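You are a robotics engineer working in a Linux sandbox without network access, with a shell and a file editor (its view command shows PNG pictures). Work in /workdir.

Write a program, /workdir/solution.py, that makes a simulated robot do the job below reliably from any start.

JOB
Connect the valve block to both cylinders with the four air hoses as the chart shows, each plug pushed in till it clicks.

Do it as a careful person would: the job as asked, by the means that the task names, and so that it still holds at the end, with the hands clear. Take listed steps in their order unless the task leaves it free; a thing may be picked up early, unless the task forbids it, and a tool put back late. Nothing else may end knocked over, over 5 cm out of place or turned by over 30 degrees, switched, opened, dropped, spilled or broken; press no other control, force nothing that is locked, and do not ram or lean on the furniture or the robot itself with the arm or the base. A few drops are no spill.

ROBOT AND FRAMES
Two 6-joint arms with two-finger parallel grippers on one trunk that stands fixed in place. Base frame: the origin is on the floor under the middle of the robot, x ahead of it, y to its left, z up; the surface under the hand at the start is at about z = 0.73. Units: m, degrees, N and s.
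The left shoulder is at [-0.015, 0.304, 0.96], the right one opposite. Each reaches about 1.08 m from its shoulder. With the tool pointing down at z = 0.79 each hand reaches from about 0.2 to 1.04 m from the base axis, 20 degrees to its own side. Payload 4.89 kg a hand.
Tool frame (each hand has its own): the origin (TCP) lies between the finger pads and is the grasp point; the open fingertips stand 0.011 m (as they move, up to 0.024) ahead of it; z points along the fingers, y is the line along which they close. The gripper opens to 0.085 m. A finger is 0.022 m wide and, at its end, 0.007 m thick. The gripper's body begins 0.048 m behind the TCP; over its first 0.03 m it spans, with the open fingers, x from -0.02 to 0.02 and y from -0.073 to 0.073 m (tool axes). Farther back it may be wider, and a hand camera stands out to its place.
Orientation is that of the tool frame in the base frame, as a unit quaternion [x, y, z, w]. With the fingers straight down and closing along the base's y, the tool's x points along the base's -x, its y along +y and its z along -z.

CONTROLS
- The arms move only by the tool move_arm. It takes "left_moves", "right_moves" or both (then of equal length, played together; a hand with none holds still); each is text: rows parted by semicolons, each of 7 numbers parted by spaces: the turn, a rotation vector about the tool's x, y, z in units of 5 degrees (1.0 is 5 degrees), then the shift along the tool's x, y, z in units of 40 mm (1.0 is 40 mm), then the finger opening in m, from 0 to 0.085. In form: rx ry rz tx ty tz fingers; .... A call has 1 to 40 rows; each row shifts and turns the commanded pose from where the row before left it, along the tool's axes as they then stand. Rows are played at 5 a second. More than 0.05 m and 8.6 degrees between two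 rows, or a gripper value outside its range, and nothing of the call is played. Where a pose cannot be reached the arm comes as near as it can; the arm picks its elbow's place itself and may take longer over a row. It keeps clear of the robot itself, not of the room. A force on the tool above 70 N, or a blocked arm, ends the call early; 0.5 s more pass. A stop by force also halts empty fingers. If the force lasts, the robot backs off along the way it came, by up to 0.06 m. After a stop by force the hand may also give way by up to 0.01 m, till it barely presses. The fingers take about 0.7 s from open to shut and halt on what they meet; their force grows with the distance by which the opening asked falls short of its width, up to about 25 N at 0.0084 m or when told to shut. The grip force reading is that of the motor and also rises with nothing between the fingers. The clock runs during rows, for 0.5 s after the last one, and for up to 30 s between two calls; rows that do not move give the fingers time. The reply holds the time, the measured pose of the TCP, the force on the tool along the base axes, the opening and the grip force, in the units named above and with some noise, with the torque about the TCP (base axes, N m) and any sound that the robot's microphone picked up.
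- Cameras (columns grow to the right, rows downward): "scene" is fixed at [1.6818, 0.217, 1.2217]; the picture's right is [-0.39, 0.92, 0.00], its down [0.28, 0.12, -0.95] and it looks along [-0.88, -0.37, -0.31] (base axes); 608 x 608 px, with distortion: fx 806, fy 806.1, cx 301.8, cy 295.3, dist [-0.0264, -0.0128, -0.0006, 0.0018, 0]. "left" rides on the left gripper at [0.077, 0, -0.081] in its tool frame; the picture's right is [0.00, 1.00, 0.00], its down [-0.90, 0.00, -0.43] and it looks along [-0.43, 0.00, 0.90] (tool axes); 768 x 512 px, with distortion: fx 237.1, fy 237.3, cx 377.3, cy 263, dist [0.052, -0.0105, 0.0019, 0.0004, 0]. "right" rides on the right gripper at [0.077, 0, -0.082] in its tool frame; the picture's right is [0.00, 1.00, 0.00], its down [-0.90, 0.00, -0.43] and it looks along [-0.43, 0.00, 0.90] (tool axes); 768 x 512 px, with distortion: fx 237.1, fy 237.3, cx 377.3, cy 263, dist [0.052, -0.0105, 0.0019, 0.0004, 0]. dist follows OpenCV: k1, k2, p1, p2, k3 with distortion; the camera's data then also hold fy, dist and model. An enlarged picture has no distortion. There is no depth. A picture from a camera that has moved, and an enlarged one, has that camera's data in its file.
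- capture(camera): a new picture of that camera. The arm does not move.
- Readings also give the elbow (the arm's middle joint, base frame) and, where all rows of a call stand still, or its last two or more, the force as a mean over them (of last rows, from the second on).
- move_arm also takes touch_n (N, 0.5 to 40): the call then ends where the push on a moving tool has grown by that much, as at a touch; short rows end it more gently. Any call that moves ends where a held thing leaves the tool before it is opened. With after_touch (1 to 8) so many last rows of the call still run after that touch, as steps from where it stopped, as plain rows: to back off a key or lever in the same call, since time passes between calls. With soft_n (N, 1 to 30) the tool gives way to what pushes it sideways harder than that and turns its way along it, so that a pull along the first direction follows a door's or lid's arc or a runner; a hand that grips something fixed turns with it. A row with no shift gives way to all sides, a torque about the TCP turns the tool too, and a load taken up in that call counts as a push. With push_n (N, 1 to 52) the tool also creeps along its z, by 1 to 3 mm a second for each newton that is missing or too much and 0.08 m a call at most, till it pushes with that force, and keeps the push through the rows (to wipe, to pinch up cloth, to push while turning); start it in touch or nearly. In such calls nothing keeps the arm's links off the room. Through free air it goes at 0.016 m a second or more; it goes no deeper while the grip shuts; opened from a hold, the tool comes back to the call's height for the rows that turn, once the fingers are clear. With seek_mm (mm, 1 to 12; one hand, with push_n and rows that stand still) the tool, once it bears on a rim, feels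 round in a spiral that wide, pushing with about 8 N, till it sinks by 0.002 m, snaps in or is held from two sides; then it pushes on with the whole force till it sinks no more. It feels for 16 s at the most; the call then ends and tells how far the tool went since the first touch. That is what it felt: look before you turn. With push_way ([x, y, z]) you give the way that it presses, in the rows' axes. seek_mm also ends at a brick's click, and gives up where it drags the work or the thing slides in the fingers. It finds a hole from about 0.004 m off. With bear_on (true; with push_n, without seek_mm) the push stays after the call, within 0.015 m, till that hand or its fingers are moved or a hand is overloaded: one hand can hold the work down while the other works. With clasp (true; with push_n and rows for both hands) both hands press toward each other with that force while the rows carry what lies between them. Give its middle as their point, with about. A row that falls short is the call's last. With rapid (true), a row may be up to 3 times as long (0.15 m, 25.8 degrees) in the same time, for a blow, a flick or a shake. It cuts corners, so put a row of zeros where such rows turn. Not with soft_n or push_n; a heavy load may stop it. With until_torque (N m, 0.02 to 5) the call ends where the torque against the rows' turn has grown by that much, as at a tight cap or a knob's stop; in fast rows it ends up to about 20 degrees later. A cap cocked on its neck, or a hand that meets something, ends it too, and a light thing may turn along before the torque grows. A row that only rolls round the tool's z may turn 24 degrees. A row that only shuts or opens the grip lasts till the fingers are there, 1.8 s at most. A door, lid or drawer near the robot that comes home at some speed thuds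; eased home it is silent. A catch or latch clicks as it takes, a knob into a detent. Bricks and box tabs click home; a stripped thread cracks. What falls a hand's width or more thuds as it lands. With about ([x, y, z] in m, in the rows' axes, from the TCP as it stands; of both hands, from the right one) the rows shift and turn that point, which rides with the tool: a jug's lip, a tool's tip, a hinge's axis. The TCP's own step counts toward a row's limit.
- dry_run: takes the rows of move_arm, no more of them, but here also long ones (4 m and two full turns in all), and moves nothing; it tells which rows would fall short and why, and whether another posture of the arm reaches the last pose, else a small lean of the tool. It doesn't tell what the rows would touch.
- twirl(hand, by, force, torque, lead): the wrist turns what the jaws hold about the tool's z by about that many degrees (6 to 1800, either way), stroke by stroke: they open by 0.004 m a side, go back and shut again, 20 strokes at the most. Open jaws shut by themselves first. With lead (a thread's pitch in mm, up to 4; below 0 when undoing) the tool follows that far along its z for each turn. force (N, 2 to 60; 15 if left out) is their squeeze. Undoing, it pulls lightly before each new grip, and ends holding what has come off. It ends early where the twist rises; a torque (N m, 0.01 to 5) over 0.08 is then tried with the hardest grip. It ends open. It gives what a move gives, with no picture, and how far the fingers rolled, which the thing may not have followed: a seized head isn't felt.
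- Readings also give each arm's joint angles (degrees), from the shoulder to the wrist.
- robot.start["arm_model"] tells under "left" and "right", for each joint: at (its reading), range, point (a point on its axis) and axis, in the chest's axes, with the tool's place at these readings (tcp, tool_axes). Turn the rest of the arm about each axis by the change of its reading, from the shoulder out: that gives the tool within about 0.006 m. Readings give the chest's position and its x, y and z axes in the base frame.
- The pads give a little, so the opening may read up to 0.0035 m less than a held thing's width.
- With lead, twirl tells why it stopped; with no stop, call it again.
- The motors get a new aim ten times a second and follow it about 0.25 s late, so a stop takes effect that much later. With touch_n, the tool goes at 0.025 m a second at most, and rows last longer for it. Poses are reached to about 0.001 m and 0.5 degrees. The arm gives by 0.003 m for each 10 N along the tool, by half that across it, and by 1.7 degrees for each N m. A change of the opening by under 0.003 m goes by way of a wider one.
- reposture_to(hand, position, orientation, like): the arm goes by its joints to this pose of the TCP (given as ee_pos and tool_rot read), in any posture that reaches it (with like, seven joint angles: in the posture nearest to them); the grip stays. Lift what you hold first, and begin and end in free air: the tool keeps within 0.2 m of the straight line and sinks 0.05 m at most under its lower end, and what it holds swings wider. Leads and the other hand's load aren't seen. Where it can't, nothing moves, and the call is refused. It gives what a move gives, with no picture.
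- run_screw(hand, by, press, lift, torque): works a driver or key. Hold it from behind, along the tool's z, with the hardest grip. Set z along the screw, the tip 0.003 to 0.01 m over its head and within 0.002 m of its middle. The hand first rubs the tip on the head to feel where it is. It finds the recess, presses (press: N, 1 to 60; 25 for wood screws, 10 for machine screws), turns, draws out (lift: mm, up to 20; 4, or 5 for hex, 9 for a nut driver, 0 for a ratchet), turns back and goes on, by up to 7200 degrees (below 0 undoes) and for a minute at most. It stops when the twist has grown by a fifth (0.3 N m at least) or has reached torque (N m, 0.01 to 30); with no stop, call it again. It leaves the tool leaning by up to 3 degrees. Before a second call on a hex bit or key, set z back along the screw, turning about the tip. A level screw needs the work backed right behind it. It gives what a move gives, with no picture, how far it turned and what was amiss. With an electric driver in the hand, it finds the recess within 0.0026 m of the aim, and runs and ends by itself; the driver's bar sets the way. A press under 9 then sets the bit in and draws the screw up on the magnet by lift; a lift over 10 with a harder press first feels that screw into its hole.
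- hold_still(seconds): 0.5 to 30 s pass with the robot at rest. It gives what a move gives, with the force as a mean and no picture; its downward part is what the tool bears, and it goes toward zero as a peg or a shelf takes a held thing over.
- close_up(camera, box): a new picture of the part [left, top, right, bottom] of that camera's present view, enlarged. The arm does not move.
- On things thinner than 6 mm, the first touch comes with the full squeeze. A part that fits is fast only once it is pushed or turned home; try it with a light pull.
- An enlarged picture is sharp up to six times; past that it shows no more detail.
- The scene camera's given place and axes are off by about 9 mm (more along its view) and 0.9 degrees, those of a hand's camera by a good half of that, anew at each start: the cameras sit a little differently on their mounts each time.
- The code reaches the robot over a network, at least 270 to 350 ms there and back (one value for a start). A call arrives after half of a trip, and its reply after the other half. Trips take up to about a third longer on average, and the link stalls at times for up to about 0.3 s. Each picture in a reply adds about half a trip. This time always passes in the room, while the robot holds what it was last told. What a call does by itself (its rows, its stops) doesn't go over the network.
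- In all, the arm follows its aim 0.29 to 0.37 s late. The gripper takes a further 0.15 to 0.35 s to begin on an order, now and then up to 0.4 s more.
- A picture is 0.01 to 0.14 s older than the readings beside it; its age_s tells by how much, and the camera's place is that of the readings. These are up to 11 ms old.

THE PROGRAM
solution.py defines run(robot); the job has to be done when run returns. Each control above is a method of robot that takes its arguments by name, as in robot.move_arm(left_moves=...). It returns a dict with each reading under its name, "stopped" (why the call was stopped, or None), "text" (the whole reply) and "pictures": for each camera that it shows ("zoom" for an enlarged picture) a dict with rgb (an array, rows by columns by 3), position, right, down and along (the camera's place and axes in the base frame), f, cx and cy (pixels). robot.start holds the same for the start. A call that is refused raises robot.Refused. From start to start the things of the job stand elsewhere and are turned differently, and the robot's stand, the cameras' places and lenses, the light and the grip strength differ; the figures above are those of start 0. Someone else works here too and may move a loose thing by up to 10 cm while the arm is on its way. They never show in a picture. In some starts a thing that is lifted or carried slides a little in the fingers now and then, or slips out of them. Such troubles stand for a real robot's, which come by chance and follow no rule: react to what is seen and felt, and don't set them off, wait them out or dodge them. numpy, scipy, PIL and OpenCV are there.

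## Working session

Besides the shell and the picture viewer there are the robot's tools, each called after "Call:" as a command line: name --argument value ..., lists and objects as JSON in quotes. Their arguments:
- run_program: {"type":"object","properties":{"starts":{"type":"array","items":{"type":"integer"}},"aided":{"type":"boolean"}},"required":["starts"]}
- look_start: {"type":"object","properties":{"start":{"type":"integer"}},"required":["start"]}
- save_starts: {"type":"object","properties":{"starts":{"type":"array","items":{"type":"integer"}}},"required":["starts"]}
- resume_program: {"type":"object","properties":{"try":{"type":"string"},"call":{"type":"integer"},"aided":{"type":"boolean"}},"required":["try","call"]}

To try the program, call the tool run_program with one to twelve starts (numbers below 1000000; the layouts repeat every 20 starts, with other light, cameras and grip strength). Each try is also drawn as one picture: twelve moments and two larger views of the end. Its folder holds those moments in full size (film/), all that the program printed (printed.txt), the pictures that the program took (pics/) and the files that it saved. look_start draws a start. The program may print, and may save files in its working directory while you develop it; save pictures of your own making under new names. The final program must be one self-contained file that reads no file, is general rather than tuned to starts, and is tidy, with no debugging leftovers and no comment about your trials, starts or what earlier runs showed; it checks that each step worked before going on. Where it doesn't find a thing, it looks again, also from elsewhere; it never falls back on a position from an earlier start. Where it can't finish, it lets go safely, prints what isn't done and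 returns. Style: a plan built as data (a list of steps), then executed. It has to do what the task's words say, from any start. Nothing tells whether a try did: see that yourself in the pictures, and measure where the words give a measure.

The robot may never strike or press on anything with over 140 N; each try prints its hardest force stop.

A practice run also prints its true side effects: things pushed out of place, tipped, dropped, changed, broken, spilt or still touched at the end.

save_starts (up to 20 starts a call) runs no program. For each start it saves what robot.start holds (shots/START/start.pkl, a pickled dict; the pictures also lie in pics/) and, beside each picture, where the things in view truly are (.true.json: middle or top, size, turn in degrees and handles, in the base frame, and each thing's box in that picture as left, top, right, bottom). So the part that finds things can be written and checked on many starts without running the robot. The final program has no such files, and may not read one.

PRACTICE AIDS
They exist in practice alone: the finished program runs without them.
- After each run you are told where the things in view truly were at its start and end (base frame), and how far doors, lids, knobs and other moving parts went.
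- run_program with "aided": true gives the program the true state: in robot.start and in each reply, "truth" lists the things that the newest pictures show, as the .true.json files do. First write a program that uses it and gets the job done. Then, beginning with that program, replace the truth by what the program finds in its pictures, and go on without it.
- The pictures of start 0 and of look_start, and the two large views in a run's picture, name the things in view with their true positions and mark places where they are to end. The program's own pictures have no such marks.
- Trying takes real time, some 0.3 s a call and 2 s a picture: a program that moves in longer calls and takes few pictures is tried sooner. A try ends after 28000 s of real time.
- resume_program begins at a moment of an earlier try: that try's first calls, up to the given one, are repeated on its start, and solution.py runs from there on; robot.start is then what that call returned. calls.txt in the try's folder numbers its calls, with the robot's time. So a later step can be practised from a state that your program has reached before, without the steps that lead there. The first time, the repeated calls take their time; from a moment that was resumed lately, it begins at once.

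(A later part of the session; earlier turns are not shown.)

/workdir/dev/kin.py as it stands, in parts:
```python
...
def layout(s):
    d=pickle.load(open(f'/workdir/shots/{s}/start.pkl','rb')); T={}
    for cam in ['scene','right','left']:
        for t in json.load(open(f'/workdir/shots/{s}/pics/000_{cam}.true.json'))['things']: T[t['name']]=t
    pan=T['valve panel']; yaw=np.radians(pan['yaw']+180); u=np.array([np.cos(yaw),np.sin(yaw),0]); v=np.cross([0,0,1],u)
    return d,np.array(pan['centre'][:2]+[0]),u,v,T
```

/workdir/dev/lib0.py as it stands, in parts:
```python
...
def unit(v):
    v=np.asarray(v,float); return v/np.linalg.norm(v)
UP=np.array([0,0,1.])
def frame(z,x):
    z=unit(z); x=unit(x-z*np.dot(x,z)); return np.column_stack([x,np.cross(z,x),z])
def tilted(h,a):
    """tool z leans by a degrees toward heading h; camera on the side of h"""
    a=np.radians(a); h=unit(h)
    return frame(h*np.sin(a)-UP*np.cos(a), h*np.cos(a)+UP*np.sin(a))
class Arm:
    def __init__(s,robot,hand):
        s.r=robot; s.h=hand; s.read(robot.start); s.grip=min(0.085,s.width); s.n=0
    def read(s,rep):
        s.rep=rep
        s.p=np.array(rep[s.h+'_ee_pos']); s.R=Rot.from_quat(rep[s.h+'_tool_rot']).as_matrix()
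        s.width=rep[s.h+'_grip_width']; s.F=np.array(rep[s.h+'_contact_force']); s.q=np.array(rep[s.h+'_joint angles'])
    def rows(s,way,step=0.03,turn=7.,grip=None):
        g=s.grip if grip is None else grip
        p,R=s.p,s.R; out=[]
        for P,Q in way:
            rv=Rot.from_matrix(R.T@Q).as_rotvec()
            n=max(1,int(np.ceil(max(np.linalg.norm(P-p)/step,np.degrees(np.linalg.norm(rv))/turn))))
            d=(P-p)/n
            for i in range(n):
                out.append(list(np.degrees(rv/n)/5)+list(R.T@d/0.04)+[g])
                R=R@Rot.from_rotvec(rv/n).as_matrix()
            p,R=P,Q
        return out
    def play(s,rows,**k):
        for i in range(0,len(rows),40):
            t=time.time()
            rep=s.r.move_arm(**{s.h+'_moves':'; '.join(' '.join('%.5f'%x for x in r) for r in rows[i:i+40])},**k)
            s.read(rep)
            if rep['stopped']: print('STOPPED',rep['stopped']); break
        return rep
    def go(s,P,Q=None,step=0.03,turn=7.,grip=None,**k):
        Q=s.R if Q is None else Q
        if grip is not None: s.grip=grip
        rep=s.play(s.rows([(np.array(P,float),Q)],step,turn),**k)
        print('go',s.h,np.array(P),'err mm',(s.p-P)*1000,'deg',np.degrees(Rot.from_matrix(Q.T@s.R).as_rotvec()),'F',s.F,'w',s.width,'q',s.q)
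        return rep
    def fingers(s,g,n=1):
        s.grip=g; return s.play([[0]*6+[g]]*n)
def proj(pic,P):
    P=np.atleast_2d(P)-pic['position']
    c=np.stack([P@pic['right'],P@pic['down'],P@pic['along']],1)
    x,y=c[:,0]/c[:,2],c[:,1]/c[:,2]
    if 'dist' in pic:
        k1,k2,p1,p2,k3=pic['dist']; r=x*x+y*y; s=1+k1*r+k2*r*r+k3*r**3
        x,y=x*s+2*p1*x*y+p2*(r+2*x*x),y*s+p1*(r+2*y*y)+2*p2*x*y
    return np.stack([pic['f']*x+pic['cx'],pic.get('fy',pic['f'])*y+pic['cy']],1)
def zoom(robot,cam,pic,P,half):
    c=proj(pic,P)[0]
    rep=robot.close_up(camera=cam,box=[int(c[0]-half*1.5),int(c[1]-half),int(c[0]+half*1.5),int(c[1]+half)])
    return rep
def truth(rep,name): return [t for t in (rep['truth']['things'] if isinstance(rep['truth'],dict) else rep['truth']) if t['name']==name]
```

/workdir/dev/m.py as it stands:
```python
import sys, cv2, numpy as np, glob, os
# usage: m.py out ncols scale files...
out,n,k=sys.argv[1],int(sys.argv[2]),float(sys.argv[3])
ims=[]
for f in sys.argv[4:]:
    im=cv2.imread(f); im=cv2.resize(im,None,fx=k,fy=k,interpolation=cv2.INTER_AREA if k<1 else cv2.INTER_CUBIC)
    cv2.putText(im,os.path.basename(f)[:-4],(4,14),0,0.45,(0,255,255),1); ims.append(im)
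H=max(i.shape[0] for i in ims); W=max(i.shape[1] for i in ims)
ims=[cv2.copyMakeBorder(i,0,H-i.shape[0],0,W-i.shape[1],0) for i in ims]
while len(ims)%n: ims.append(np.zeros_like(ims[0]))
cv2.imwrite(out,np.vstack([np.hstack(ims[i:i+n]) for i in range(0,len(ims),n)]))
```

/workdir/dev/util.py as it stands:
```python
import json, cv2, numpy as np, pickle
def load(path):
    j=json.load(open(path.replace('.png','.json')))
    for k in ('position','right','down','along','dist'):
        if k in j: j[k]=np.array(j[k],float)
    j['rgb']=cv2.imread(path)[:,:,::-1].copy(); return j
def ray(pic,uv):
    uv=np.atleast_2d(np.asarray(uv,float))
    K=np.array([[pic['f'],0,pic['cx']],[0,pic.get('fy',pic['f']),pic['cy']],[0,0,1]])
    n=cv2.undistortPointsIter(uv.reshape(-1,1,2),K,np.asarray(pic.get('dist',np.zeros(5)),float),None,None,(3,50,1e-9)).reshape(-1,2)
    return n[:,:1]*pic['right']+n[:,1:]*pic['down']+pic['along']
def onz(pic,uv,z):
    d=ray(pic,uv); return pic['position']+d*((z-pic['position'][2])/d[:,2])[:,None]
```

```bash
cd /workdir; cat > dev/e2.py <<'E'
def run(robot):
    hand='left' if robot.start['left_ee_pos'][1]>0.2 else 'right'
    L=Arm(robot,hand)
    pan=truth(robot.start,'valve panel')[0]
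    c=np.array(pan['centre']); c[2]=0; yaw=np.radians(pan['yaw']+180)
    u=np.array([np.cos(yaw),np.sin(yaw),0]); v=np.cross(UP,u)
    def view(cam,at,upv):
        # camera at cam looks at 'at'; tool x roughly upv
        al=unit(at-cam); dn=-unit(upv-al*np.dot(upv,al))
        z=0.9029*al-0.4299*dn; x=-0.4299*al-0.9029*dn
        R=frame(z,x); return cam-R@np.array([0.077,0,-0.081]),R
    W=lambda a,b,z: c+u*a+v*b+UP*z
    L.go(L.p+UP*(1.08-L.p[2]))
    views=[(W(0,.06,1.06),W(0,0,.784),-u),(W(0.0,.03,1.0),W(0,0,.784),-v),(W(0.1,.10,.98),W(0,0,.784),-v),(W(-0.12,.10,.98),W(0,0,.784),-v),(W(0.1,.06,.98),W(0,0,.784),-u),(W(-0.05,.06,0.97),W(0,0,.784),-u+v),(W(0,.12,0.93),W(0,0,.784),v)]
    for cam,at,upv in views:
        p,R=view(cam,at,upv)
        L.go(p,R)
        robot.hold_still(seconds=0.5)
        rep=robot.capture(camera=hand)
        print('READ',rep[hand+'_ee_pos'],rep[hand+'_tool_rot'],rep[hand+'_joint angles'])
E
cat dev/lib0.py dev/e2.py > solution.py
```

```text
(no output)
```

Call:
run_program --starts '[1,0]' --aided true

```text
start 1: the program crashed; ended at 7 s after 4 calls; force stops 0; side effects: none; picture: runs/003_start1/film.png
truly, at the start (base frame, m): red air hose middle [0.75, 0.401, 0.744]; red hose plug middle [0.845, 0.498, 0.747], turned 160.0 degrees; red hose plug middle [0.655, 0.304, 0.747], turned -56.0 degrees; blue air hose middle [0.718, 0.433, 0.744]; blue hose plug middle [0.812, 0.53, 0.747], turned -55.0 degrees; blue hose plug middle [0.623, 0.336, 0.747], turned 174.0 degrees; yellow air hose middle [0.466, 0.175, 0.744]; yellow hose plug middle [0.561, 0.272, 0.747], turned -175.0 degrees; yellow hose plug middle [0.372, 0.078, 0.747], turned -55.0 degrees; white air hose middle [0.499, 0.144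, 0.744]; white hose plug middle [0.593, 0.241, 0.747], turned -49.0 degrees; white hose plug middle [0.404, 0.047, 0.747], turned 150.0 degrees; hose chart middle [0.816, 0.078, 0.903], turned -136.0 degrees; hose kit board middle [0.659, 0.239, 0.735], turned -134.0 degrees; valve panel middle [0.7, 0.199, 0.762], turned -134.0 degrees
truly, at the end (base frame, m): red air hose middle [0.75, 0.401, 0.744]; red hose plug middle [0.845, 0.498, 0.747], turned 160.0 degrees; red hose plug middle [0.655, 0.304, 0.747], turned -56.0 degrees; blue air hose middle [0.718, 0.433, 0.744]; blue hose plug middle [0.812, 0.53, 0.747], turned -55.0 degrees; blue hose plug middle [0.623, 0.336, 0.747], turned 174.0 degrees; yellow air hose middle [0.466, 0.175, 0.744]; yellow hose plug middle [0.561, 0.272, 0.747], turned -175.0 degrees; yellow hose plug middle [0.372, 0.078, 0.747], turned -55.0 degrees; white air hose middle [0.499, 0.144, 0.744]; white hose plug middle [0.593, 0.241, 0.747], turned -49.0 degrees; white hose plug middle [0.404, 0.047, 0.747], turned 150.0 degrees; valve panel middle [0.7, 0.199, 0.762], turned -134.0 degrees; hose kit board middle [0.659, 0.239, 0.735], turned -134.0 degrees; hose chart middle [0.816, 0.078, 0.903], turned -136.0 degrees
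go left [0.4671 0.4957 1.08  ] err mm [-0.7  0.   1.3] deg [ 0.     -0.1146  0.    ] F [ 0.6 -1.1 -0.1] w 0.0851 q [-29.5 -13.4   0.  110.7  97.4  90.  -29.5]
go left [0.6972 0.25   0.9562] err mm [-0.7784  0.6356 -3.0897] deg [-0.3916  0.2144 -0.0785] F [-0.2 -0.5  0.4] w 0.0851 q [-6.1 28.7  0.  82.6 97.7 65.1 34.1]
Traceback (most recent call last):
  File "solution.py", line 79, in run
    print('READ',rep[hand+'_ee_pos'],rep[hand+'_tool_rot'],rep[hand+'_joint angles'])
                 ~~~^^^^^^^^^^^^^^^^
KeyError: 'left_ee_pos'

start 0: the program crashed; ended at 7 s after 4 calls; force stops 0; side effects: none; picture: runs/003_start0/film.png
truly, at the start (base frame, m): red air hose middle [0.825, -0.243, 0.744]; red hose plug middle [0.961, -0.238, 0.747], turned 116.0 degrees; red hose plug middle [0.69, -0.248, 0.747], turned -100.0 degrees; blue air hose middle [0.824, -0.198, 0.744]; blue hose plug middle [0.959, -0.193, 0.747], turned -99.0 degrees; blue hose plug middle [0.688, -0.203, 0.747], turned 130.0 degrees; yellow air hose middle [0.464, -0.211, 0.744]; yellow hose plug middle [0.599, -0.206, 0.747], turned 142.0 degrees; yellow hose plug middle [0.328, -0.216, 0.747], turned -99.0 degrees; white air hose middle [0.465, -0.256, 0.744]; white hose plug middle [0.601, -0.251, 0.747], turned -93.0 degrees; white hose plug middle [0.33, -0.261, 0.747], turned 107.0 degrees; hose chart middle [0.604, -0.535, 0.903], turned 180.0 degrees; valve panel middle [0.649, -0.355, 0.762], turned -178.0 degrees; hose kit board middle [0.647, -0.297, 0.735], turned -178.0 degrees
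truly, at the end (base frame, m): red air hose middle [0.825, -0.243, 0.744]; red hose plug middle [0.961, -0.238, 0.747], turned 116.0 degrees; red hose plug middle [0.69, -0.248, 0.747], turned -100.0 degrees; blue air hose middle [0.824, -0.198, 0.744]; blue hose plug middle [0.959, -0.193, 0.747], turned -99.0 degrees; blue hose plug middle [0.688, -0.203, 0.747], turned 130.0 degrees; yellow air hose middle [0.464, -0.211, 0.744]; yellow hose plug middle [0.599, -0.206, 0.747], turned 142.0 degrees; yellow hose plug middle [0.328, -0.216, 0.747], turned -99.0 degrees; white air hose middle [0.465, -0.256, 0.744]; white hose plug middle [0.601, -0.251, 0.747], turned -93.0 degrees; white hose plug middle [0.33, -0.261, 0.747], turned 107.0 degrees; valve panel middle [0.649, -0.355, 0.762], turned -178.0 degrees; hose kit board middle [0.647, -0.297, 0.735], turned -178.0 degrees; hose chart middle [0.604, -0.535, 0.903], turned 180.0 degrees
go right [ 0.3945 -0.3983  1.08  ] err mm [ 0.5 -1.5  0.4] deg [ 0.     -0.1146  0.    ] F [0.6 0.  0.4] w 0.0853 q [-20.1 -25.7   0.  118.7  93.1  90.  -20.1]
go right [ 0.6824 -0.3164  0.9562] err mm [-0.1731  2.5792 -0.2897] deg [0.1637 0.1139 0.3059] F [ 0.   0.5 -0.5] w 0.0853 q [  1.8  37.2   0.   65.3  76.4 101.3   5.5]
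Traceback (most recent call last):
  File "solution.py", line 79, in run
    print('READ',rep[hand+'_ee_pos'],rep[hand+'_tool_rot'],rep[hand+'_joint angles'])
                 ~~~^^^^^^^^^^^^^^^^
KeyError: 'right_ee_pos'
```

```bash
cd /workdir; python3 - <<'E'
s=open('dev/e2.py').read()
s=s.replace("""        robot.hold_still(seconds=0.5)
        rep=robot.capture(camera=hand)
""","""        rep=robot.hold_still(seconds=0.5); L.read(rep); print('  hold err',(L.p-p)*1000)
        robot.capture(camera=hand)
""")
s+="""    for i in range(4):
        L.play([[0]*6+[0.085]]); print('zero row',(L.p-p)*1000)
    for i in range(3):
        L.go(p,R)
    for i in range(2):
        L.go(p+UP*0.05,R,step=0.01); L.go(p,R,step=0.01)
"""
open('dev/e2.py','w').write(s)
E
cat dev/lib0.py dev/e2.py > solution.py
```

```text
(no output)
```

Call:
run_program --starts '[1,0]' --aided true

```text
start 1: the program ran to its end; ended at 51 s after 33 calls; force stops 0; side effects: none; picture: runs/004_start1/film.png
truly, at the start (base frame, m): red air hose middle [0.75, 0.401, 0.744]; red hose plug middle [0.845, 0.498, 0.747], turned 160.0 degrees; red hose plug middle [0.655, 0.304, 0.747], turned -56.0 degrees; blue air hose middle [0.718, 0.433, 0.744]; blue hose plug middle [0.812, 0.53, 0.747], turned -55.0 degrees; blue hose plug middle [0.623, 0.336, 0.747], turned 174.0 degrees; yellow air hose middle [0.466, 0.175, 0.744]; yellow hose plug middle [0.561, 0.272, 0.747], turned -175.0 degrees; yellow hose plug middle [0.372, 0.078, 0.747], turned -55.0 degrees; white air hose middle [0.499, 0.144, 0.744]; white hose plug middle [0.593, 0.241, 0.747], turned -49.0 degrees; white hose plug middle [0.404, 0.047, 0.747], turned 150.0 degrees; hose chart middle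 [0.816, 0.078, 0.903], turned -136.0 degrees; hose kit board middle [0.659, 0.239, 0.735], turned -134.0 degrees; valve panel middle [0.7, 0.199, 0.762], turned -134.0 degrees
truly, at the end (base frame, m): red air hose middle [0.75, 0.401, 0.744]; red hose plug middle [0.845, 0.498, 0.747], turned 160.0 degrees; red hose plug middle [0.655, 0.304, 0.747], turned -56.0 degrees; blue air hose middle [0.718, 0.433, 0.744]; blue hose plug middle [0.812, 0.53, 0.747], turned -55.0 degrees; blue hose plug middle [0.623, 0.336, 0.747], turned 174.0 degrees; yellow air hose middle [0.466, 0.175, 0.744]; yellow hose plug middle [0.561, 0.272, 0.747], turned -175.0 degrees; yellow hose plug middle [0.372, 0.078, 0.747], turned -55.0 degrees; white air hose middle [0.499, 0.144, 0.744]; white hose plug middle [0.593, 0.241, 0.747], turned -49.0 degrees; white hose plug middle [0.404, 0.047, 0.747], turned 150.0 degrees; valve panel middle [0.7, 0.199, 0.762], turned -134.0 degrees; hose kit board middle [0.659, 0.239, 0.735], turned -134.0 degrees; hose chart middle [0.816, 0.078, 0.903], turned -136.0 degrees
rr mm [0.2357 0.107  0.0864] deg [-0.0973  0.0161  0.317 ] F [-1.   1.1  0.1] w 0.0851 q [  0.3  30.7   0.  139.1 224.1  74.1 129.5]
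  hold err [ 0.3357  0.207  -0.0136]
READ [0.593, 0.2168, 0.8851] [0.769, -0.435, 0.462, -0.079] [0.3, 30.7, 0.0, 139.1, 224.1, 74.0, 129.5]
go left [0.7389 0.279  0.8742] err mm [-0.2205 -0.9329 -1.1548] deg [-0.0192 -0.36   -0.157 ] F [ 0.4 -0.2  0.5] w 0.0851 q [-11.7  50.5   0.   61.2  69.7  53.8  11.9]
  hold err [-0.2205 -0.7329 -1.2548]
READ [0.7387, 0.2783, 0.8729] [-0.292, 0.845, -0.29, -0.341] [-11.8, 50.5, 0.0, 61.3, 69.8, 53.8, 11.9]
go left [0.6951 0.2028 0.8854] err mm [1.9699 1.4288 1.7802] deg [-0.146   0.1054  0.254 ] F [-0.1 -0.2  0.3] w 0.0851 q [  6.4  31.8   0.   86.8 116.   87.6   7. ]
  hold err [1.6699 1.2288 1.4802]
READ [0.6968, 0.204, 0.8869] [-0.007, 0.999, -0.017, -0.026] [6.4, 31.8, 0.0, 86.8, 116.0, 87.6, 7.0]
go left [0.6815 0.2169 0.87  ] err mm [-0.8865 -0.0783 -0.5629] deg [-0.1431 -0.4882 -0.0579] F [-0.4  0.6  0.8] w 0.0851 q [  2.7  26.4   0.  104.5 141.9  80.6 -40.2]
  hold err [-0.8865  0.0217 -0.7629]
READ [0.6806, 0.2169, 0.8692] [0.369, 0.921, -0.046, 0.118] [2.7, 26.4, 0.0, 104.4, 141.9, 80.6, -40.1]
zero row [-0.8865  0.0217 -0.7629]
zero row [-0.8865  0.0217 -0.7629]
zero row [-0.8865  0.0217 -0.7629]
zero row [-0.8865  0.0217 -0.7629]
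go left [0.6815 0.2169 0.87  ] err mm [ 0.1135 -0.1783  0.3371] deg [0.2012 0.007  0.1141] F [-0.2  0.1  0.4] w 0.0851 q [  2.7  26.5   0.  103.7 140.7  80.6 -40.6]
go left [0.6815 0.2169 0.87  ] err mm [-0.4865  0.9217 -0.7629] deg [0.214  0.0122 0.2194] F [ 0.3 -0.5 -1. ] w 0.0851 q [  2.6  26.5   0.  104.  141.   80.6 -40.7]
go left [0.6815 0.2169 0.87  ] err mm [ 0.2135 -0.1783  0.1371] deg [-0.2647  0.1747 -0.1933] F [-0.2 -0.5 -0.5] w 0.0851 q [  2.9  26.5   0.  103.8 140.9  81.2 -40.1]
go left [0.6815 0.2169 0.92  ] err mm [-0.2865 -0.8783 -0.5629] deg [-0.2647  0.1747 -0.1933] F [-1.5 -0.4  0.4] w 0.0851 q [  3.   22.4   0.  101.2 134.3  81.1 -40. ]
go left [0.6815 0.2169 0.87  ] err mm [-0.6865 -0.0783  0.4371] deg [ 0.3249 -0.0433  0.2493] F [-0.1  0.2 -0.1] w 0.0851 q [  2.7  26.4   0.  103.9 140.6  80.5 -40.8]
go left [0.6815 0.2169 0.92  ] err mm [0.3135 0.8217 0.7371] deg [ 0.3877 -0.1914  0.2416] F [ 0.2  1.  -0.3] w 0.0851 q [  2.6  22.3   0.  101.  133.7  80.5 -40.8]
go left [0.6815 0.2169 0.87  ] err mm [ 0.0135  0.1217 -0.6629] deg [-0.1462  0.1373 -0.1007] F [-0.7  0.6 -0.3] w 0.0851 q [  2.9  26.6   0.  103.8 141.   81.1 -40.1]

start 0: the program ran to its end; ended at 49 s after 33 calls; force stops 0; side effects: none; picture: runs/004_start0/film.png
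truly, at the start (base frame, m): red air hose middle [0.825, -0.243, 0.744]; red hose plug middle [0.961, -0.238, 0.747], turned 116.0 degrees; red hose plug middle [0.69, -0.248, 0.747], turned -100.0 degrees; blue air hose middle [0.824, -0.198, 0.744]; blue hose plug middle [0.959, -0.193, 0.747], turned -99.0 degrees; blue hose plug middle [0.688, -0.203, 0.747], turned 130.0 degrees; yellow air hose middle [0.464, -0.211, 0.744]; yellow hose plug middle [0.599, -0.206, 0.747], turned 142.0 degrees; yellow hose plug middle [0.328, -0.216, 0.747], turned -99.0 degrees; white air hose middle [0.465, -0.256, 0.744]; white hose plug middle [0.601, -0.251, 0.747], turned -93.0 degrees; white hose plug middle [0.33, -0.261, 0.747], turned 107.0 degrees; hose chart middle [0.604, -0.535, 0.903], turned 180.0 degrees; valve panel middle [0.649, -0.355, 0.762], turned -178.0 degrees; hose kit board middle [0.647, -0.297, 0.735], turned -178.0 degrees
truly, at the end (base frame, m): red air hose middle [0.825, -0.243, 0.744]; red hose plug middle [0.961, -0.238, 0.747], turned 116.0 degrees; red hose plug middle [0.69, -0.248, 0.747], turned -100.0 degrees; blue air hose middle [0.824, -0.198, 0.744]; blue hose plug middle [0.959, -0.193, 0.747], turned -99.0 degrees; blue hose plug middle [0.688, -0.203, 0.747], turned 130.0 degrees; yellow air hose middle [0.464, -0.211, 0.744]; yellow hose plug middle [0.599, -0.206, 0.747], turned 142.0 degrees; yellow hose plug middle [0.328, -0.216, 0.747], turned -99.0 degrees; white air hose middle [0.465, -0.256, 0.744]; white hose plug middle [0.601, -0.251, 0.747], turned -93.0 degrees; white hose plug middle [0.33, -0.261, 0.747], turned 107.0 degrees; valve panel middle [0.649, -0.355, 0.762], turned -178.0 degrees; hose kit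 board middle [0.647, -0.297, 0.735], turned -178.0 degrees; hose chart middle [0.604, -0.535, 0.903], turned 180.0 degrees
 -23.3798] F [ 0.  -0.1 -0.9] w 0.0853 q [ 11.5  30.6   0.   94.3 115.7 124.3 -78.9]
  hold err [ 68.8897 -34.517    2.4864]
READ [0.6529, -0.3023, 0.8876] [0.692, -0.654, 0.202, 0.228] [11.5, 30.6, 0.0, 94.3, 115.7, 124.3, -78.9]
go right [ 0.7326 -0.3245  0.8742] err mm [ 1.0074  0.0656 -0.7548] deg [ 0.2802 -0.2991 -0.0385] F [-0.2  0.1 -0.7] w 0.0853 q [  0.9  75.4   0.   10.2  33.2 101.7  12.7]
  hold err [ 0.7074 -0.0344 -0.6548]
READ [0.7333, -0.3245, 0.8735] [0.046, 0.892, -0.143, -0.427] [0.9, 75.6, 0.0, 9.9, 32.9, 101.7, 12.7]
go right [ 0.6481 -0.3489  0.8854] err mm [-0.0166 -0.5957 -0.0198] deg [-0.2188  0.0222  0.2675] F [0.8 0.6 0.4] w 0.0853 q [ -6.3  23.    0.  100.9 120.4  89.9  37.1]
  hold err [ 0.0834 -0.3957 -0.0198]
READ [0.6482, -0.3493, 0.8854] [0.369, 0.929, -0.008, -0.029] [-6.2, 23.0, 0.0, 100.8, 120.4, 90.0, 37.1]
go right [ 0.6481 -0.3293  0.87  ] err mm [-0.2018  1.5788  0.1371] deg [-0.0384  0.2299 -0.2804] F [-0.4  0.4  0.2] w 0.0853 q [  1.5  25.    0.  102.8 127.9 103.7  89.2]
  hold err [-0.1018  1.2788  0.0371]
READ [0.648, -0.328, 0.87] [0.691, 0.713, -0.084, 0.085] [1.5, 25.1, 0.0, 102.7, 127.8, 103.7, 89.7]
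zero row [-0.1018  1.2788  0.1371]
zero row [-0.1018  1.2788  0.1371]
zero row [-0.1018  1.2788  0.1371]
zero row [-0.1018  1.2788  0.1371]
go right [ 0.6481 -0.3293  0.87  ] err mm [-0.7018  0.1788  0.1371] deg [-0.2827 -0.1861 -0.3336] F [ 0.5  0.3 -0.6] w 0.0853 q [  1.6  25.    0.  103.  128.3 104.2  89.2]
go right [ 0.6481 -0.3293  0.87  ] err mm [ 0.4982 -0.8212 -0.1629] deg [0.1815 0.2317 0.1824] F [-0.2 -1.5  0.3] w 0.0853 q [  1.3  25.1   0.  102.7 127.8 103.7  89.5]
go right [ 0.6481 -0.3293  0.87  ] err mm [-0.1018  0.5788  0.0371] deg [-0.1418 -0.2661  0.1389] F [-0.3 -0.7  0.2] w 0.0853 q [  1.6  25.1   0.  102.8 128.1 104.2  89.8]
go right [ 0.6481 -0.3293  0.92  ] err mm [0.3982 0.6788 1.2371] deg [-0.1399  0.3093 -0.4312] F [-0.4  0.4  0.4] w 0.0853 q [  1.4  21.1   0.   99.8 121.1 103.7  89. ]
go right [ 0.6481 -0.3293  0.87  ] err mm [-0.9018 -1.8212 -0.5629] deg [ 0.0191 -0.2633  0.1193] F [-0.2  0.6 -0.1] w 0.0853 q [  1.4  25.    0.  103.  128.1 104.2  89.5]
go right [ 0.6481 -0.3293  0.92  ] err mm [-0.2018  0.1788 -1.1629] deg [0.08   0.3111 0.0316] F [ 1.1  0.1 -0.2] w 0.0853 q [  1.4  21.2   0.   99.8 121.1 103.7  89.5]
go right [ 0.6481 -0.3293  0.87  ] err mm [-0.5018  0.1788  0.8371] deg [ 0.0291 -0.2535  0.2009] F [ 1.   1.  -0.2] w 0.0853 q [  1.6  25.    0.  102.8 127.8 104.2  89.7]
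```

```bash
cd /workdir; cat > dev/ba.py <<'E'
import sys,glob; sys.path.insert(0,'dev')
from util import *; from lib0 import *; from kin import layout
from scipy.optimize import least_squares
PORTS={'A':(.158,-.047),'B':(.158,.010),'1':(.057,-.008),'2':(.019,-.008),'3':(-.019,-.008),'4':(-.057,-.008),'C':(-.158,-.047),'D':(-.158,.010)}
def ring(pic,P,half=0.02,res=0.0002):
    g=np.arange(-half,half,res); X,Y=np.meshgrid(g,g)
    W=np.stack([P[0]+X,P[1]+Y,np.full_like(X,P[2])],-1)
    uv=proj(pic,W.reshape(-1,3)).reshape(*X.shape,2).astype(np.float32)
    im=cv2.remap(pic['rgb'].astype(np.float32),uv[...,0],uv[...,1],cv2.INTER_LINEAR)
    b=im[...,2]-im[...,0]
    lo,hi=np.percentile(b,30),np.percentile(b,97)
    m=(b>(lo+hi)/2).astype(np.uint8)
    cs,h=cv2.findContours(m,cv2.RETR_CCOMP,cv2.CHAIN_APPROX_NONE)
    for k,hh in zip(cs,h[0] if h is not None else []):
        if hh[2]<0 or len(k)<50: continue
        (x,y),(a,bb),_=cv2.fitEllipse(k)
        if abs(a*res-0.0175)<0.002 and abs(bb*res-0.0175)<0.002 and abs(cv2.contourArea(k)/(np.pi*a*bb/4)-1)<0.03:
            return proj(pic,np.array([P[0]-half+x*res,P[1]-half+y*res,P[2]]))[0]
def fix(pic,x):
    C=np.column_stack([pic['right'],pic['down'],pic['along']]); D=C@Rot.from_rotvec(x[:3]).as_matrix()
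    q=dict(pic,position=pic['position']+C@x[3:6],right=D[:,0],down=D[:,1],along=D[:,2])
    if len(x)>6: q['f']=pic['f']*(1+x[6]); q['fy']=pic.get('fy',pic['f'])*(1+x[6])
    return q
if __name__=='__main__':
  for s,run,hand in ((1,'004_start1','left'),(0,'004_start0','right')):
    d,c,u,v,T=layout(s); B=np.array([u,v,UP])
    pics=[load(f) for f in sorted(glob.glob(f'runs/{run}/pics/*_{hand}.png'))[1:]]
    P0=np.array([c+u*a+v*b+UP*0.784 for a,b in PORTS.values()])
    obs=[(i,j,r) for i,p in enumerate(pics) for j in range(8) for r in [ring(p,P0[j])] if r is not None]
    print(len(obs),np.bincount([o[0] for o in obs]))
    for n in (6,7):
        def res(x):
            F=[fix(p,x[:n]) for p in pics]; P=x[n:].reshape(8,3)
            return np.concatenate([proj(F[i],P[j])[0]-r for i,j,r in obs])
        r=least_squares(res,np.r_[np.zeros(n),P0.ravel()],x_scale=0.01)
        print('rms',np.sqrt(np.mean(r.fun**2)),'rot',np.degrees(r.x[:3]),'t',r.x[3:6]*1000,r.x[6:n])
        print(np.round((r.x[n:].reshape(8,3)-c)@B.T*1000,2).T)
        e=r.fun.reshape(-1,2); print([np.round(e[[o[0]==i for o in obs]].mean(0),2) for i in range(len(pics))])
E
python3 dev/ba.py
```

```text
52 [8 8 7 8 6 7 8]
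rms 0.15442953473133814 rot [ 0.1155 -0.0956 -0.3657] t [-1.1133  1.5561  6.7417] []
[[ 149.5   149.39   54.05   18.17  -17.74  -53.62 -149.37 -149.46]
 [ -42.35   11.5    -5.83   -5.94   -6.01   -6.05  -43.28   10.66]
 [ 785.17  785.23  785.21  785.26  785.32  785.45  785.56  785.58]]
[array([0.22, 0.09]), array([-0.03, -0.02]), array([-0.17, -0.06]), array([ 0.08, -0.14]), array([0.12, 0.04]), array([ 0.12, -0.03]), array([-0.21,  0.15])]
rms 0.13651901749972 rot [ 0.1004 -0.0851 -0.3797] t [-1.1551  1.467   7.0492] [0.009]
[[ 148.32  148.35   53.52   17.99  -17.56  -53.09 -148.22 -148.45]
 [ -42.19   11.22   -5.81   -5.9    -5.97   -6.05  -43.21   10.34]
 [ 784.68  784.73  785.12  785.23  785.29  785.37  785.07  785.07]]
[array([0.16, 0.07]), array([-0.01, -0.08]), array([-0.13, -0.  ]), array([ 0.06, -0.1 ]), array([0.1, 0. ]), array([0.13, 0.03]), array([-0.2 ,  0.09])]
53 [8 8 8 8 6 7 8]
rms 0.15767399826636191 rot [-0.6665 -0.527   0.192 ] t [ 2.5222 -2.4344 -2.237 ] []
[[ 152.09  152.07   55.76   19.66  -16.45  -52.55 -148.84 -148.72]
 [ -42.83   11.45   -5.45   -5.45   -5.4    -5.37  -42.38   11.77]
 [ 783.64  783.78  783.8   783.77  783.76  783.78  783.77  783.89]]
[array([0.05, 0.07]), array([-0.31,  0.23]), array([ 0.2 , -0.11]), array([ 0.17, -0.11]), array([-0.15, -0.01]), array([-0.01, -0.01]), array([ 0.02, -0.06])]
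rms 0.1576499648960049 rot [-0.6654 -0.5282  0.1937] t [ 2.5275 -2.4284 -2.2662] [-0.0005]
[[ 152.17  152.15   55.79   19.67  -16.46  -52.59 -148.92 -148.79]
 [ -42.85   11.45   -5.45   -5.45   -5.4    -5.37  -42.39   11.78]
 [ 783.65  783.79  783.81  783.77  783.76  783.79  783.8   783.92]]
[array([0.05, 0.07]), array([-0.31,  0.23]), array([ 0.2 , -0.11]), array([ 0.17, -0.11]), array([-0.14, -0.01]), array([-0.01, -0.01]), array([ 0.02, -0.05])]
```

```bash
cd /workdir; python3 - <<'E'
s=open('dev/lib0.py').read()
s=s.replace("s.r=robot; s.h=hand; s.read(robot.start); s.grip=min(0.085,s.width); s.n=0",
"s.r=robot; s.h=hand; s.read(robot.start); s.grip=min(0.085,s.width); s.cp,s.cR=s.p,s.R")
s=s.replace("p,R=s.p,s.R; out=[]","p,R=s.cp,s.cR; out=[]")
s=s.replace("""            if rep['stopped']: print('STOPPED',rep['stopped']); break
""","""            for r in rows[i:i+40]:
                s.cp=s.cp+s.cR@np.array(r[3:6])*0.04; s.cR=s.cR@Rot.from_rotvec(np.radians(np.array(r[:3])*5)).as_matrix()
            ex={a:b for a,b in rep.items() if not a.startswith(('left','right','chest')) and a not in ('text','truth','pictures','time') and b is not None}
            if ex: print('   EXTRA',ex)
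            if rep['stopped'] or k: s.cp,s.cR=s.p,s.R
            if rep['stopped']: break
""")
s=s.replace("Q=s.R if Q is None else Q","Q=s.cR if Q is None else Q")
s=s.replace("""print('go',s.h,np.array(P),'err mm',(s.p-P)*1000,'deg',np.degrees(Rot.from_matrix(Q.T@s.R).as_rotvec()),'F',s.F,'w',s.width,'q',s.q)""",
"""print('go',np.array(P),'err',np.round((s.p-P)*1000,1),np.round(np.degrees(Rot.from_matrix(Q.T@s.R).as_rotvec()),1),'F',s.F,'w',s.width,s.rep[s.h+'_finger_force'])""")
open('dev/lib0.py','w').write(s)
E
cat > dev/e3.py <<'E'
def run(robot):
    hand='left'
    L=Arm(robot,hand)
    c=np.array([0.7,0.199,0]); yaw=np.radians(46)
    u=np.array([np.cos(yaw),np.sin(yaw),0]); v=np.cross(UP,u)
    W=lambda a,b,z: c+u*a+v*b+UP*z
    sp=robot.start['pictures']['scene']
    def shot(): zoom(robot,'scene',sp,W(0.1,0.05,0.82),90)
    R=tilted(-u,45)
    cen=np.array([0.655,0.304,0.747]); d=-u
    front=cen+d*0.010
    g=front-d*0.0267; g[2]=0.7655
    L.go(g+UP*0.06,R,grip=0.032)
    L.go(g+UP*0.006,R)
    rep=L.go(g-UP*0.006,R,step=0.002,touch_n=3); print(rep['text'])
    L.go(L.p+UP*0.001,R)
    robot.capture(camera=hand)
    rep=L.fingers(0.0); print(L.p,L.width,L.F,rep['left_finger_force'])
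    pic=robot.capture(camera=hand)['pictures'][hand]
    zoom(robot,hand,pic,cen,50)
    p0,R0=L.p,L.R
    tip=R0.T@(cen+d*0.023-p0); print('tip in tool',tip)
    L.go(g+UP*0.08,R); shot()
    R1=tilted(-u,-45)
    L.go(W(0.04,0.09,0.86),R1); shot()
    R2=tilted(v,-45)
    L.go(W(0.054,0.02,0.86),R2); shot()
    port=W(0.054,-0.0058,0.784)
    L.go(port+UP*0.006-R2@tip,R2); shot()
    pic=robot.capture(camera=hand)['pictures'][hand]
    zoom(robot,hand,pic,port+UP*0.015,50)
    rep=L.go(port-UP*0.016-R2@tip,R2,step=0.002,touch_n=4); print(rep['text'][-300:])
    zoom(robot,hand,pic,port+UP*0.015,50)
    rep=L.play([[0]*6+[0.0]]*5,push_n=20,seek_mm=4,push_way=list(R2.T@-UP)); print(rep['text']); print('tip z',(L.p+L.R@tip-port)*1000)
    zoom(robot,hand,pic,port+UP*0.015,50)
    shot()
E
cat dev/lib0.py dev/e3.py > solution.py
```

```text
(no output)
```

Call:
run_program --starts '[1]' --aided true

```text
start 1: the program ran to its end; ended at 33 s after 23 calls; force stops 0; side effects: ap red b is still touched; picture: runs/005_start1/film.png
truly, at the start (base frame, m): red air hose middle [0.75, 0.401, 0.744]; red hose plug middle [0.845, 0.498, 0.747], turned 160.0 degrees; red hose plug middle [0.655, 0.304, 0.747], turned -56.0 degrees; blue air hose middle [0.718, 0.433, 0.744]; blue hose plug middle [0.812, 0.53, 0.747], turned -55.0 degrees; blue hose plug middle [0.623, 0.336, 0.747], turned 174.0 degrees; yellow air hose middle [0.466, 0.175, 0.744]; yellow hose plug middle [0.561, 0.272, 0.747], turned -175.0 degrees; yellow hose plug middle [0.372, 0.078, 0.747], turned -55.0 degrees; white air hose middle [0.499, 0.144, 0.744]; white hose plug middle [0.593, 0.241, 0.747], turned -49.0 degrees; white hose plug middle [0.404, 0.047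, 0.747], turned 150.0 degrees; hose chart middle [0.816, 0.078, 0.903], turned -136.0 degrees; hose kit board middle [0.659, 0.239, 0.735], turned -134.0 degrees; valve panel middle [0.7, 0.199, 0.762], turned -134.0 degrees
truly, at the end (base frame, m): red air hose middle [0.791, 0.287, 0.807]; red hose plug middle [0.783, 0.392, 0.751], turned -113.0 degrees; red hose plug middle [0.741, 0.234, 0.794], turned 136.0 degrees; blue air hose middle [0.718, 0.433, 0.744]; blue hose plug middle [0.812, 0.53, 0.747], turned -30.0 degrees; blue hose plug middle [0.623, 0.336, 0.747], turned 104.0 degrees; yellow air hose middle [0.466, 0.175, 0.744]; yellow hose plug middle [0.561, 0.272, 0.747], turned 66.0 degrees; yellow hose plug middle [0.372, 0.078, 0.747], turned -28.0 degrees; white air hose middle [0.499, 0.144, 0.744]; white hose plug middle [0.593, 0.241, 0.747], turned -27.0 degrees; white hose plug middle [0.404, 0.047, 0.747], turned 102.0 degrees; valve panel middle [0.7, 0.199, 0.762], turned -134.0 degrees; hose kit board middle [0.659, 0.239, 0.735], turned -134.0 degrees; hose chart middle [0.816, 0.078, 0.903], turned -136.0 degrees; data button middle [0.948, 0.594, 0.751], turned -135.0 degrees
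.2903 0.86  ] err [-0.3  0.8  0.2] [ 0.2 -0.2  0. ] F [-0.3 -0.1 -1.2] w 0.0141 20.8
go [0.7231 0.2517 0.86  ] err [0.4 0.1 1.6] [-0.3 -0.2  0. ] F [ 0.5  0.5 -0.2] w 0.0141 20.7
go [0.7283 0.2465 0.8297] err [ 1.2 -0.5  0.6] [-0.2 -0.1 -0. ] F [-0.2  0.7 -1.1] w 0.0141 20.9
   EXTRA {'stopped': "stopped in row 6 (left hand): the force on the tool changed by as much as was asked; the commanded pose now lies on the row's line, as far along as the tool got", 'stopped in row 6 (left hand)': "the force on the tool changed by as much as was asked; the commanded pose now lies on the row's line, as far along as the tool got"}
go [0.7283 0.2465 0.8077] err [-0.2 -0.4 13. ] [-0.2 -0.1 -0. ] F [-0.1 -0.2 -1.3] w 0.0141 21.0
out the tool's z of: [130.0, -210.0]
chest position: [-0.0, 0.0001, 0.9601]
chest axes: [[1.0, 0.0, 0.0], [0.0, 1.0, 0.0], [0.0, 0.0, 1.0]]
stopped in row 6 (left hand): the force on the tool changed by as much as was asked; the commanded pose now lies on the row's line, as far along as the tool got
   EXTRA {'stopped': 'stopped in row 5 (left hand): it sank and bears again, or is held from two sides; the commanded pose is now the measured one', 'the left tool went since the first touch': [-0.0007, 0.0006, -0.0071], 'heard': 'snap', 'stopped in row 5 (left hand)': 'it sank and bears again, or is held from two sides; the commanded pose is now the measured one'}
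time: 31.9
left_ee_pos: [0.7274, 0.2469, 0.8087]
left_tool_rot: [0.344, 0.845, -0.149, 0.381]
left_contact_force: [0.1, -0.4, 1.1]
left_mean force: [-0.76, 0.77, 7.52]
left_wrist_torque: [0.0, -0.03, 0.02]
left_grip_width: 0.0141
left_finger_force: 20.5
left_joint angles: [-9.2, 42.3, 0.0, 114.8, 191.3, 53.6, -42.0]
left_elbow: [0.3417, 0.4595, 1.2724]
right_ee_pos: [0.5577, -0.0538, 1.0853]
right_tool_rot: [0.0, 1.0, 0.0, 0.0]
right_contact_force: [0.2, 0.8, -0.7]
right_mean force: [-0.01, -0.01, 0.14]
right_wrist_torque: [-0.02, 0.01, 0.01]
right_grip_width: 0.0851
right_finger_force: 0.0
right_joint angles: [23.8, 15.5, 0.0, 80.7, 96.2, 90.0, 23.8]
right_elbow: [0.1612, -0.3664, 1.3699]
left joints allow a turn about the tool's z of: [130.0, -210.0]
the left tool went since the first touch: [-0.0007, 0.0006, -0.0071]
chest position: [-0.0, 0.0001, 0.9601]
chest axes: [[1.0, 0.0, 0.0], [0.0, 1.0, 0.0], [0.0, 0.0, 1.0]]
heard: snap
stopped in row 5 (left hand): it sank and bears again, or is held from two sides; the commanded pose is now the measured one
tip z [  0.9884  -0.861  -13.8466]
```

```bash
cd /workdir; grep -E "^go|^\[|tip|EXTRA|ee_pos" runs/005_start1/printed.txt | grep -v right_ee | cut -c1-170 | head -14; python3 dev/m.py dev/o.png 3 0.75 runs/005_start1/pics/*zoom.png
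```

```text
go [0.6666 0.316  0.8255] err [-1.2 -0.8 -0.3] [-0.1  0.  -0.2] F [ 0.4  0.6 -0.1] w 0.0317 0.0
go [0.6666 0.316  0.7715] err [-0.4 -0.9 -0.6] [-0.1  0.2 -0.1] F [ 0.  -0.6  0.5] w 0.0317 0.1
   EXTRA {'stopped': "stopped in row 7 (left hand): the force on the tool changed by as much as was asked; the commanded pose now lies on the row's line, as far along as 
go [0.6666 0.316  0.7595] err [ 0.3 -0.   4.8] [-0. -0. -0.] F [ 0.5 -0.1 -0.8] w 0.0317 0.1
left_ee_pos: [0.6669, 0.316, 0.7643]
go [0.6669 0.316  0.7653] err [-0.1 -0.2  0.2] [-0.2  0.  -0.1] F [-0.7  0.3 -0.4] w 0.0317 0.1
[0.6668 0.3158 0.7654] 0.0141 [-0.1  0.   0. ] 20.7
tip in tool [0.015  0.0002 0.0411]
go [0.6666 0.316  0.8455] err [-0.9  0.3 -1.5] [-0.2  0.  -0.1] F [-1.2  0.  -1. ] w 0.0141 20.5
go [0.663  0.2903 0.86  ] err [-0.3  0.8  0.2] [ 0.2 -0.2  0. ] F [-0.3 -0.1 -1.2] w 0.0141 20.8
go [0.7231 0.2517 0.86  ] err [0.4 0.1 1.6] [-0.3 -0.2  0. ] F [ 0.5  0.5 -0.2] w 0.0141 20.7
go [0.7283 0.2465 0.8297] err [ 1.2 -0.5  0.6] [-0.2 -0.1 -0. ] F [-0.2  0.7 -1.1] w 0.0141 20.9
   EXTRA {'stopped': "stopped in row 6 (left hand): the force on the tool changed by as much as was asked; the commanded pose now lies on the row's line, as far along as 
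go [0.7283 0.2465 0.8077] err [-0.2 -0.4 13. ] [-0.2 -0.1 -0. ] F [-0.1 -0.2 -1.3] w 0.0141 21.0
```

View /workdir/dev/o.png

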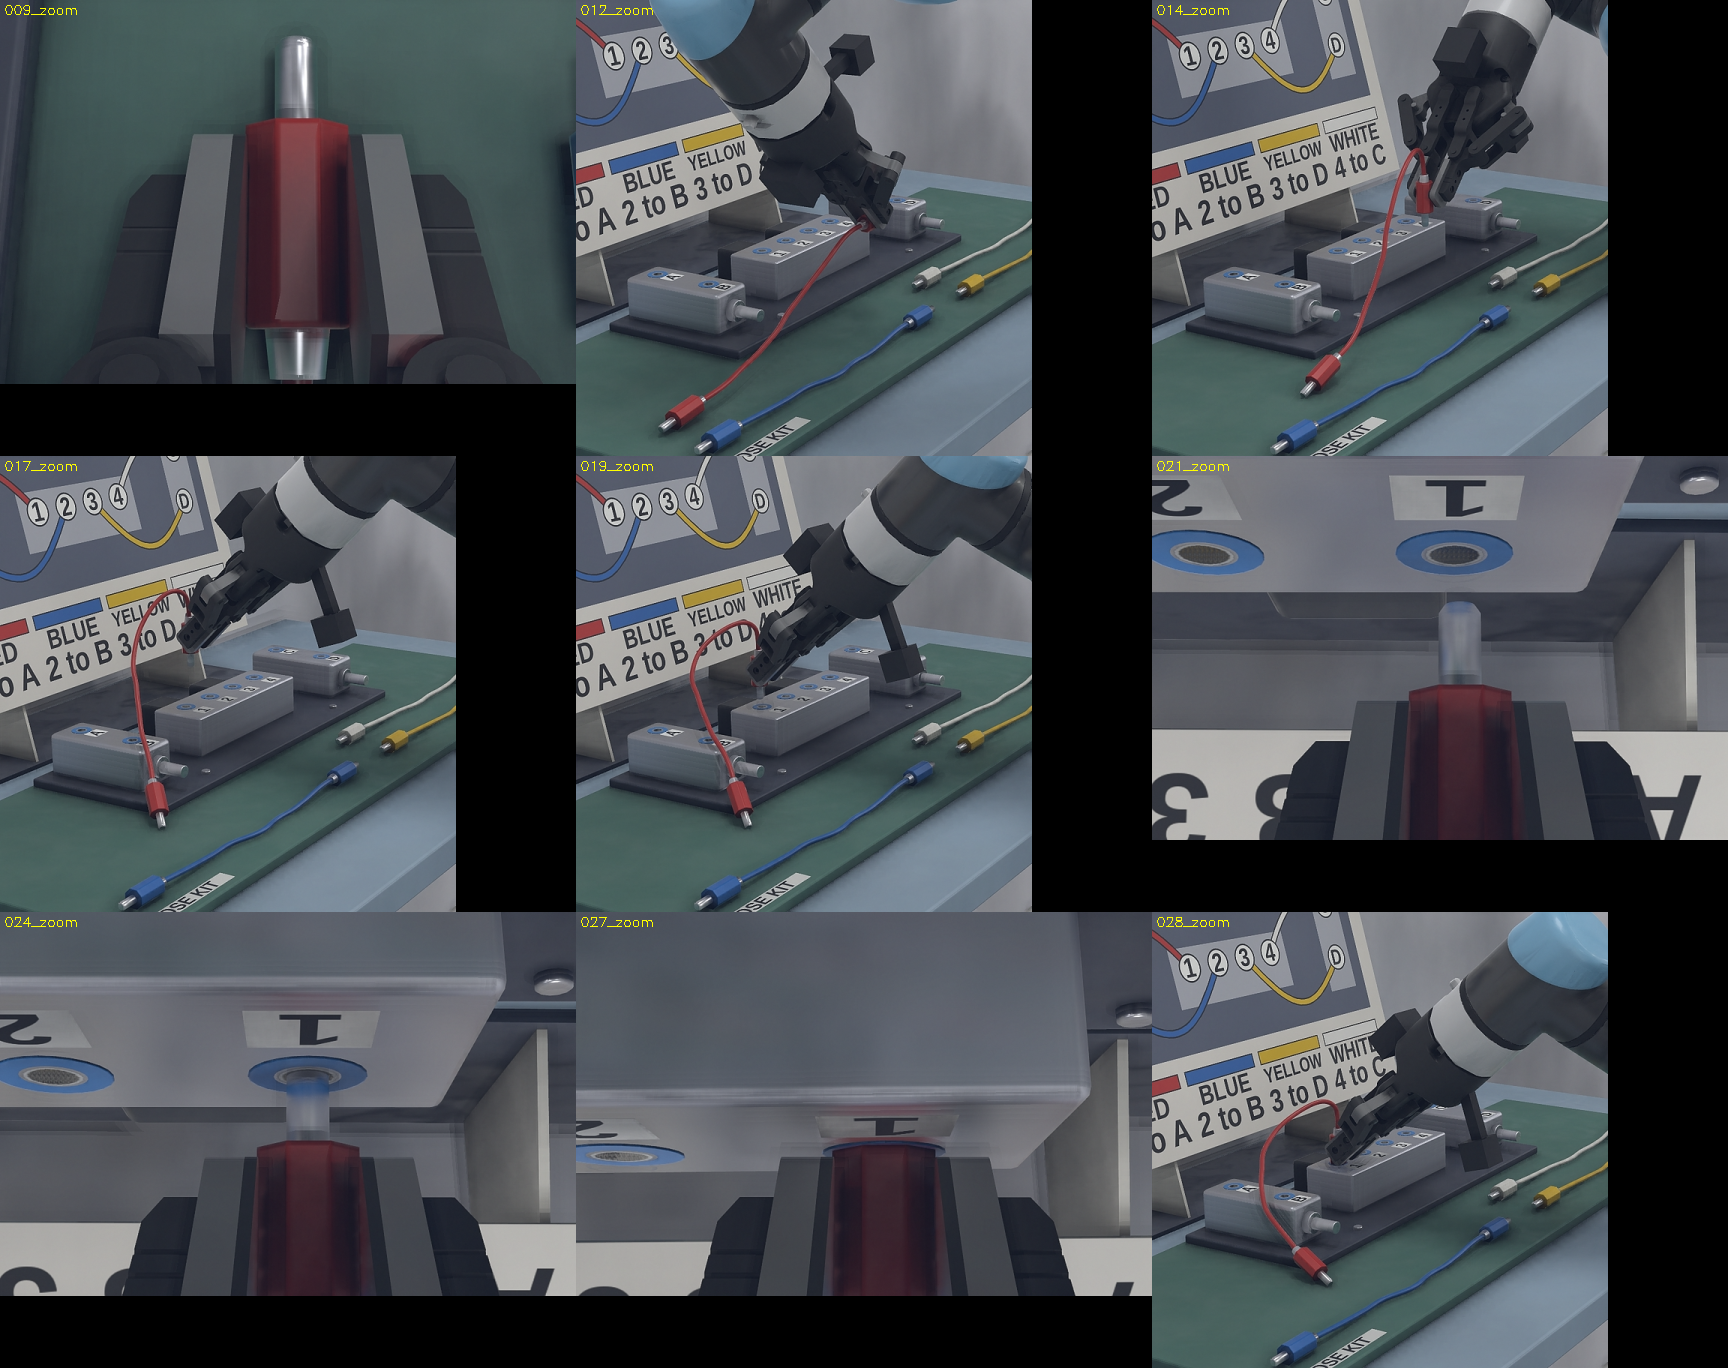

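```bash
cd /workdir; cat runs/005_start1/calls.txt | tr '\n' ';'
cat > dev/e4.py <<'E'
def run(robot):
    hand='left'
    L=Arm(robot,hand); L.grip=0.0
    c=np.array([0.7,0.199,0]); yaw=np.radians(46)
    u=np.array([np.cos(yaw),np.sin(yaw),0]); v=np.cross(UP,u)
    R2=tilted(v,-45); tip=np.array([0.015,0.0002,0.0411])
    hole=np.array([0.7274,0.2469,0.8087])+R2@tip; hole[2]=0.784
    def mv(P,R,**k): return L.play(L.rows([(P-R@tip,R)],k.pop('step',0.01)),**k)
    for du,dv,ax,ang in [(0,0,u,0),(1,0,u,0),(2,0,u,0),(3,0,u,0),(-1,0,u,0),(-2,0,u,0),(0,1,u,0),(0,2,u,0),(0,3,u,0),(0,-1,u,0),(0,-2,u,0),(0,-3,u,0),(6,0,u,0),(0,0,u,5),(0,0,u,-5),(0,0,u,10),(0,0,v,5),(0,0,v,10)]:
        R=Rot.from_rotvec(ax*np.radians(ang)).as_matrix()@R2
        P=hole+(u*du+v*dv)/1000
        t=time.time()
        mv(P+UP*0.006,R)
        rep=L.play(L.rows([(P-UP*0.014-R@tip,R)],0.0015)+[[0]*6+[0]]*2,touch_n=5)
        e=L.p+L.R@tip-hole
        print('PROBE',du,dv,ang,'tip uvz',np.round([e@u*1000,e@v*1000,e[2]*1000],1),'F',np.round([L.F@u,L.F@v,L.F[2]],1),rep.get('heard'),rep['time'],round(time.time()-t,1))
        if rep.get('heard'): break
        mv(P+UP*0.006,R)
E
sed -i "s/if ex: print('   EXTRA',ex)/if ex and VERB: print('   EXTRA',ex)/; s/^UP=/VERB=False\nUP=/" dev/lib0.py
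cat dev/lib0.py dev/e4.py > solution.py
```

```text
1 3.2 s move_arm;2 4.6 s move_arm;3 6.8 s move_arm;4 7.9 s move_arm;5 8.3 s capture;6 10.2 s move_arm;7 10.5 s capture;8 11.1 s close_up;9 12.8 s move_arm;10 13.1 s close_up;11 16.9 s move_arm;12 17.2 s close_up;13 21.0 s move_arm;14 21.3 s close_up;15 22.9 s move_arm;16 23.2 s close_up;17 23.7 s capture;18 24.2 s close_up;19 26.5 s move_arm;20 26.9 s close_up;21 31.9 s move_arm;22 32.2 s close_up;23 32.7 s close_up;
```

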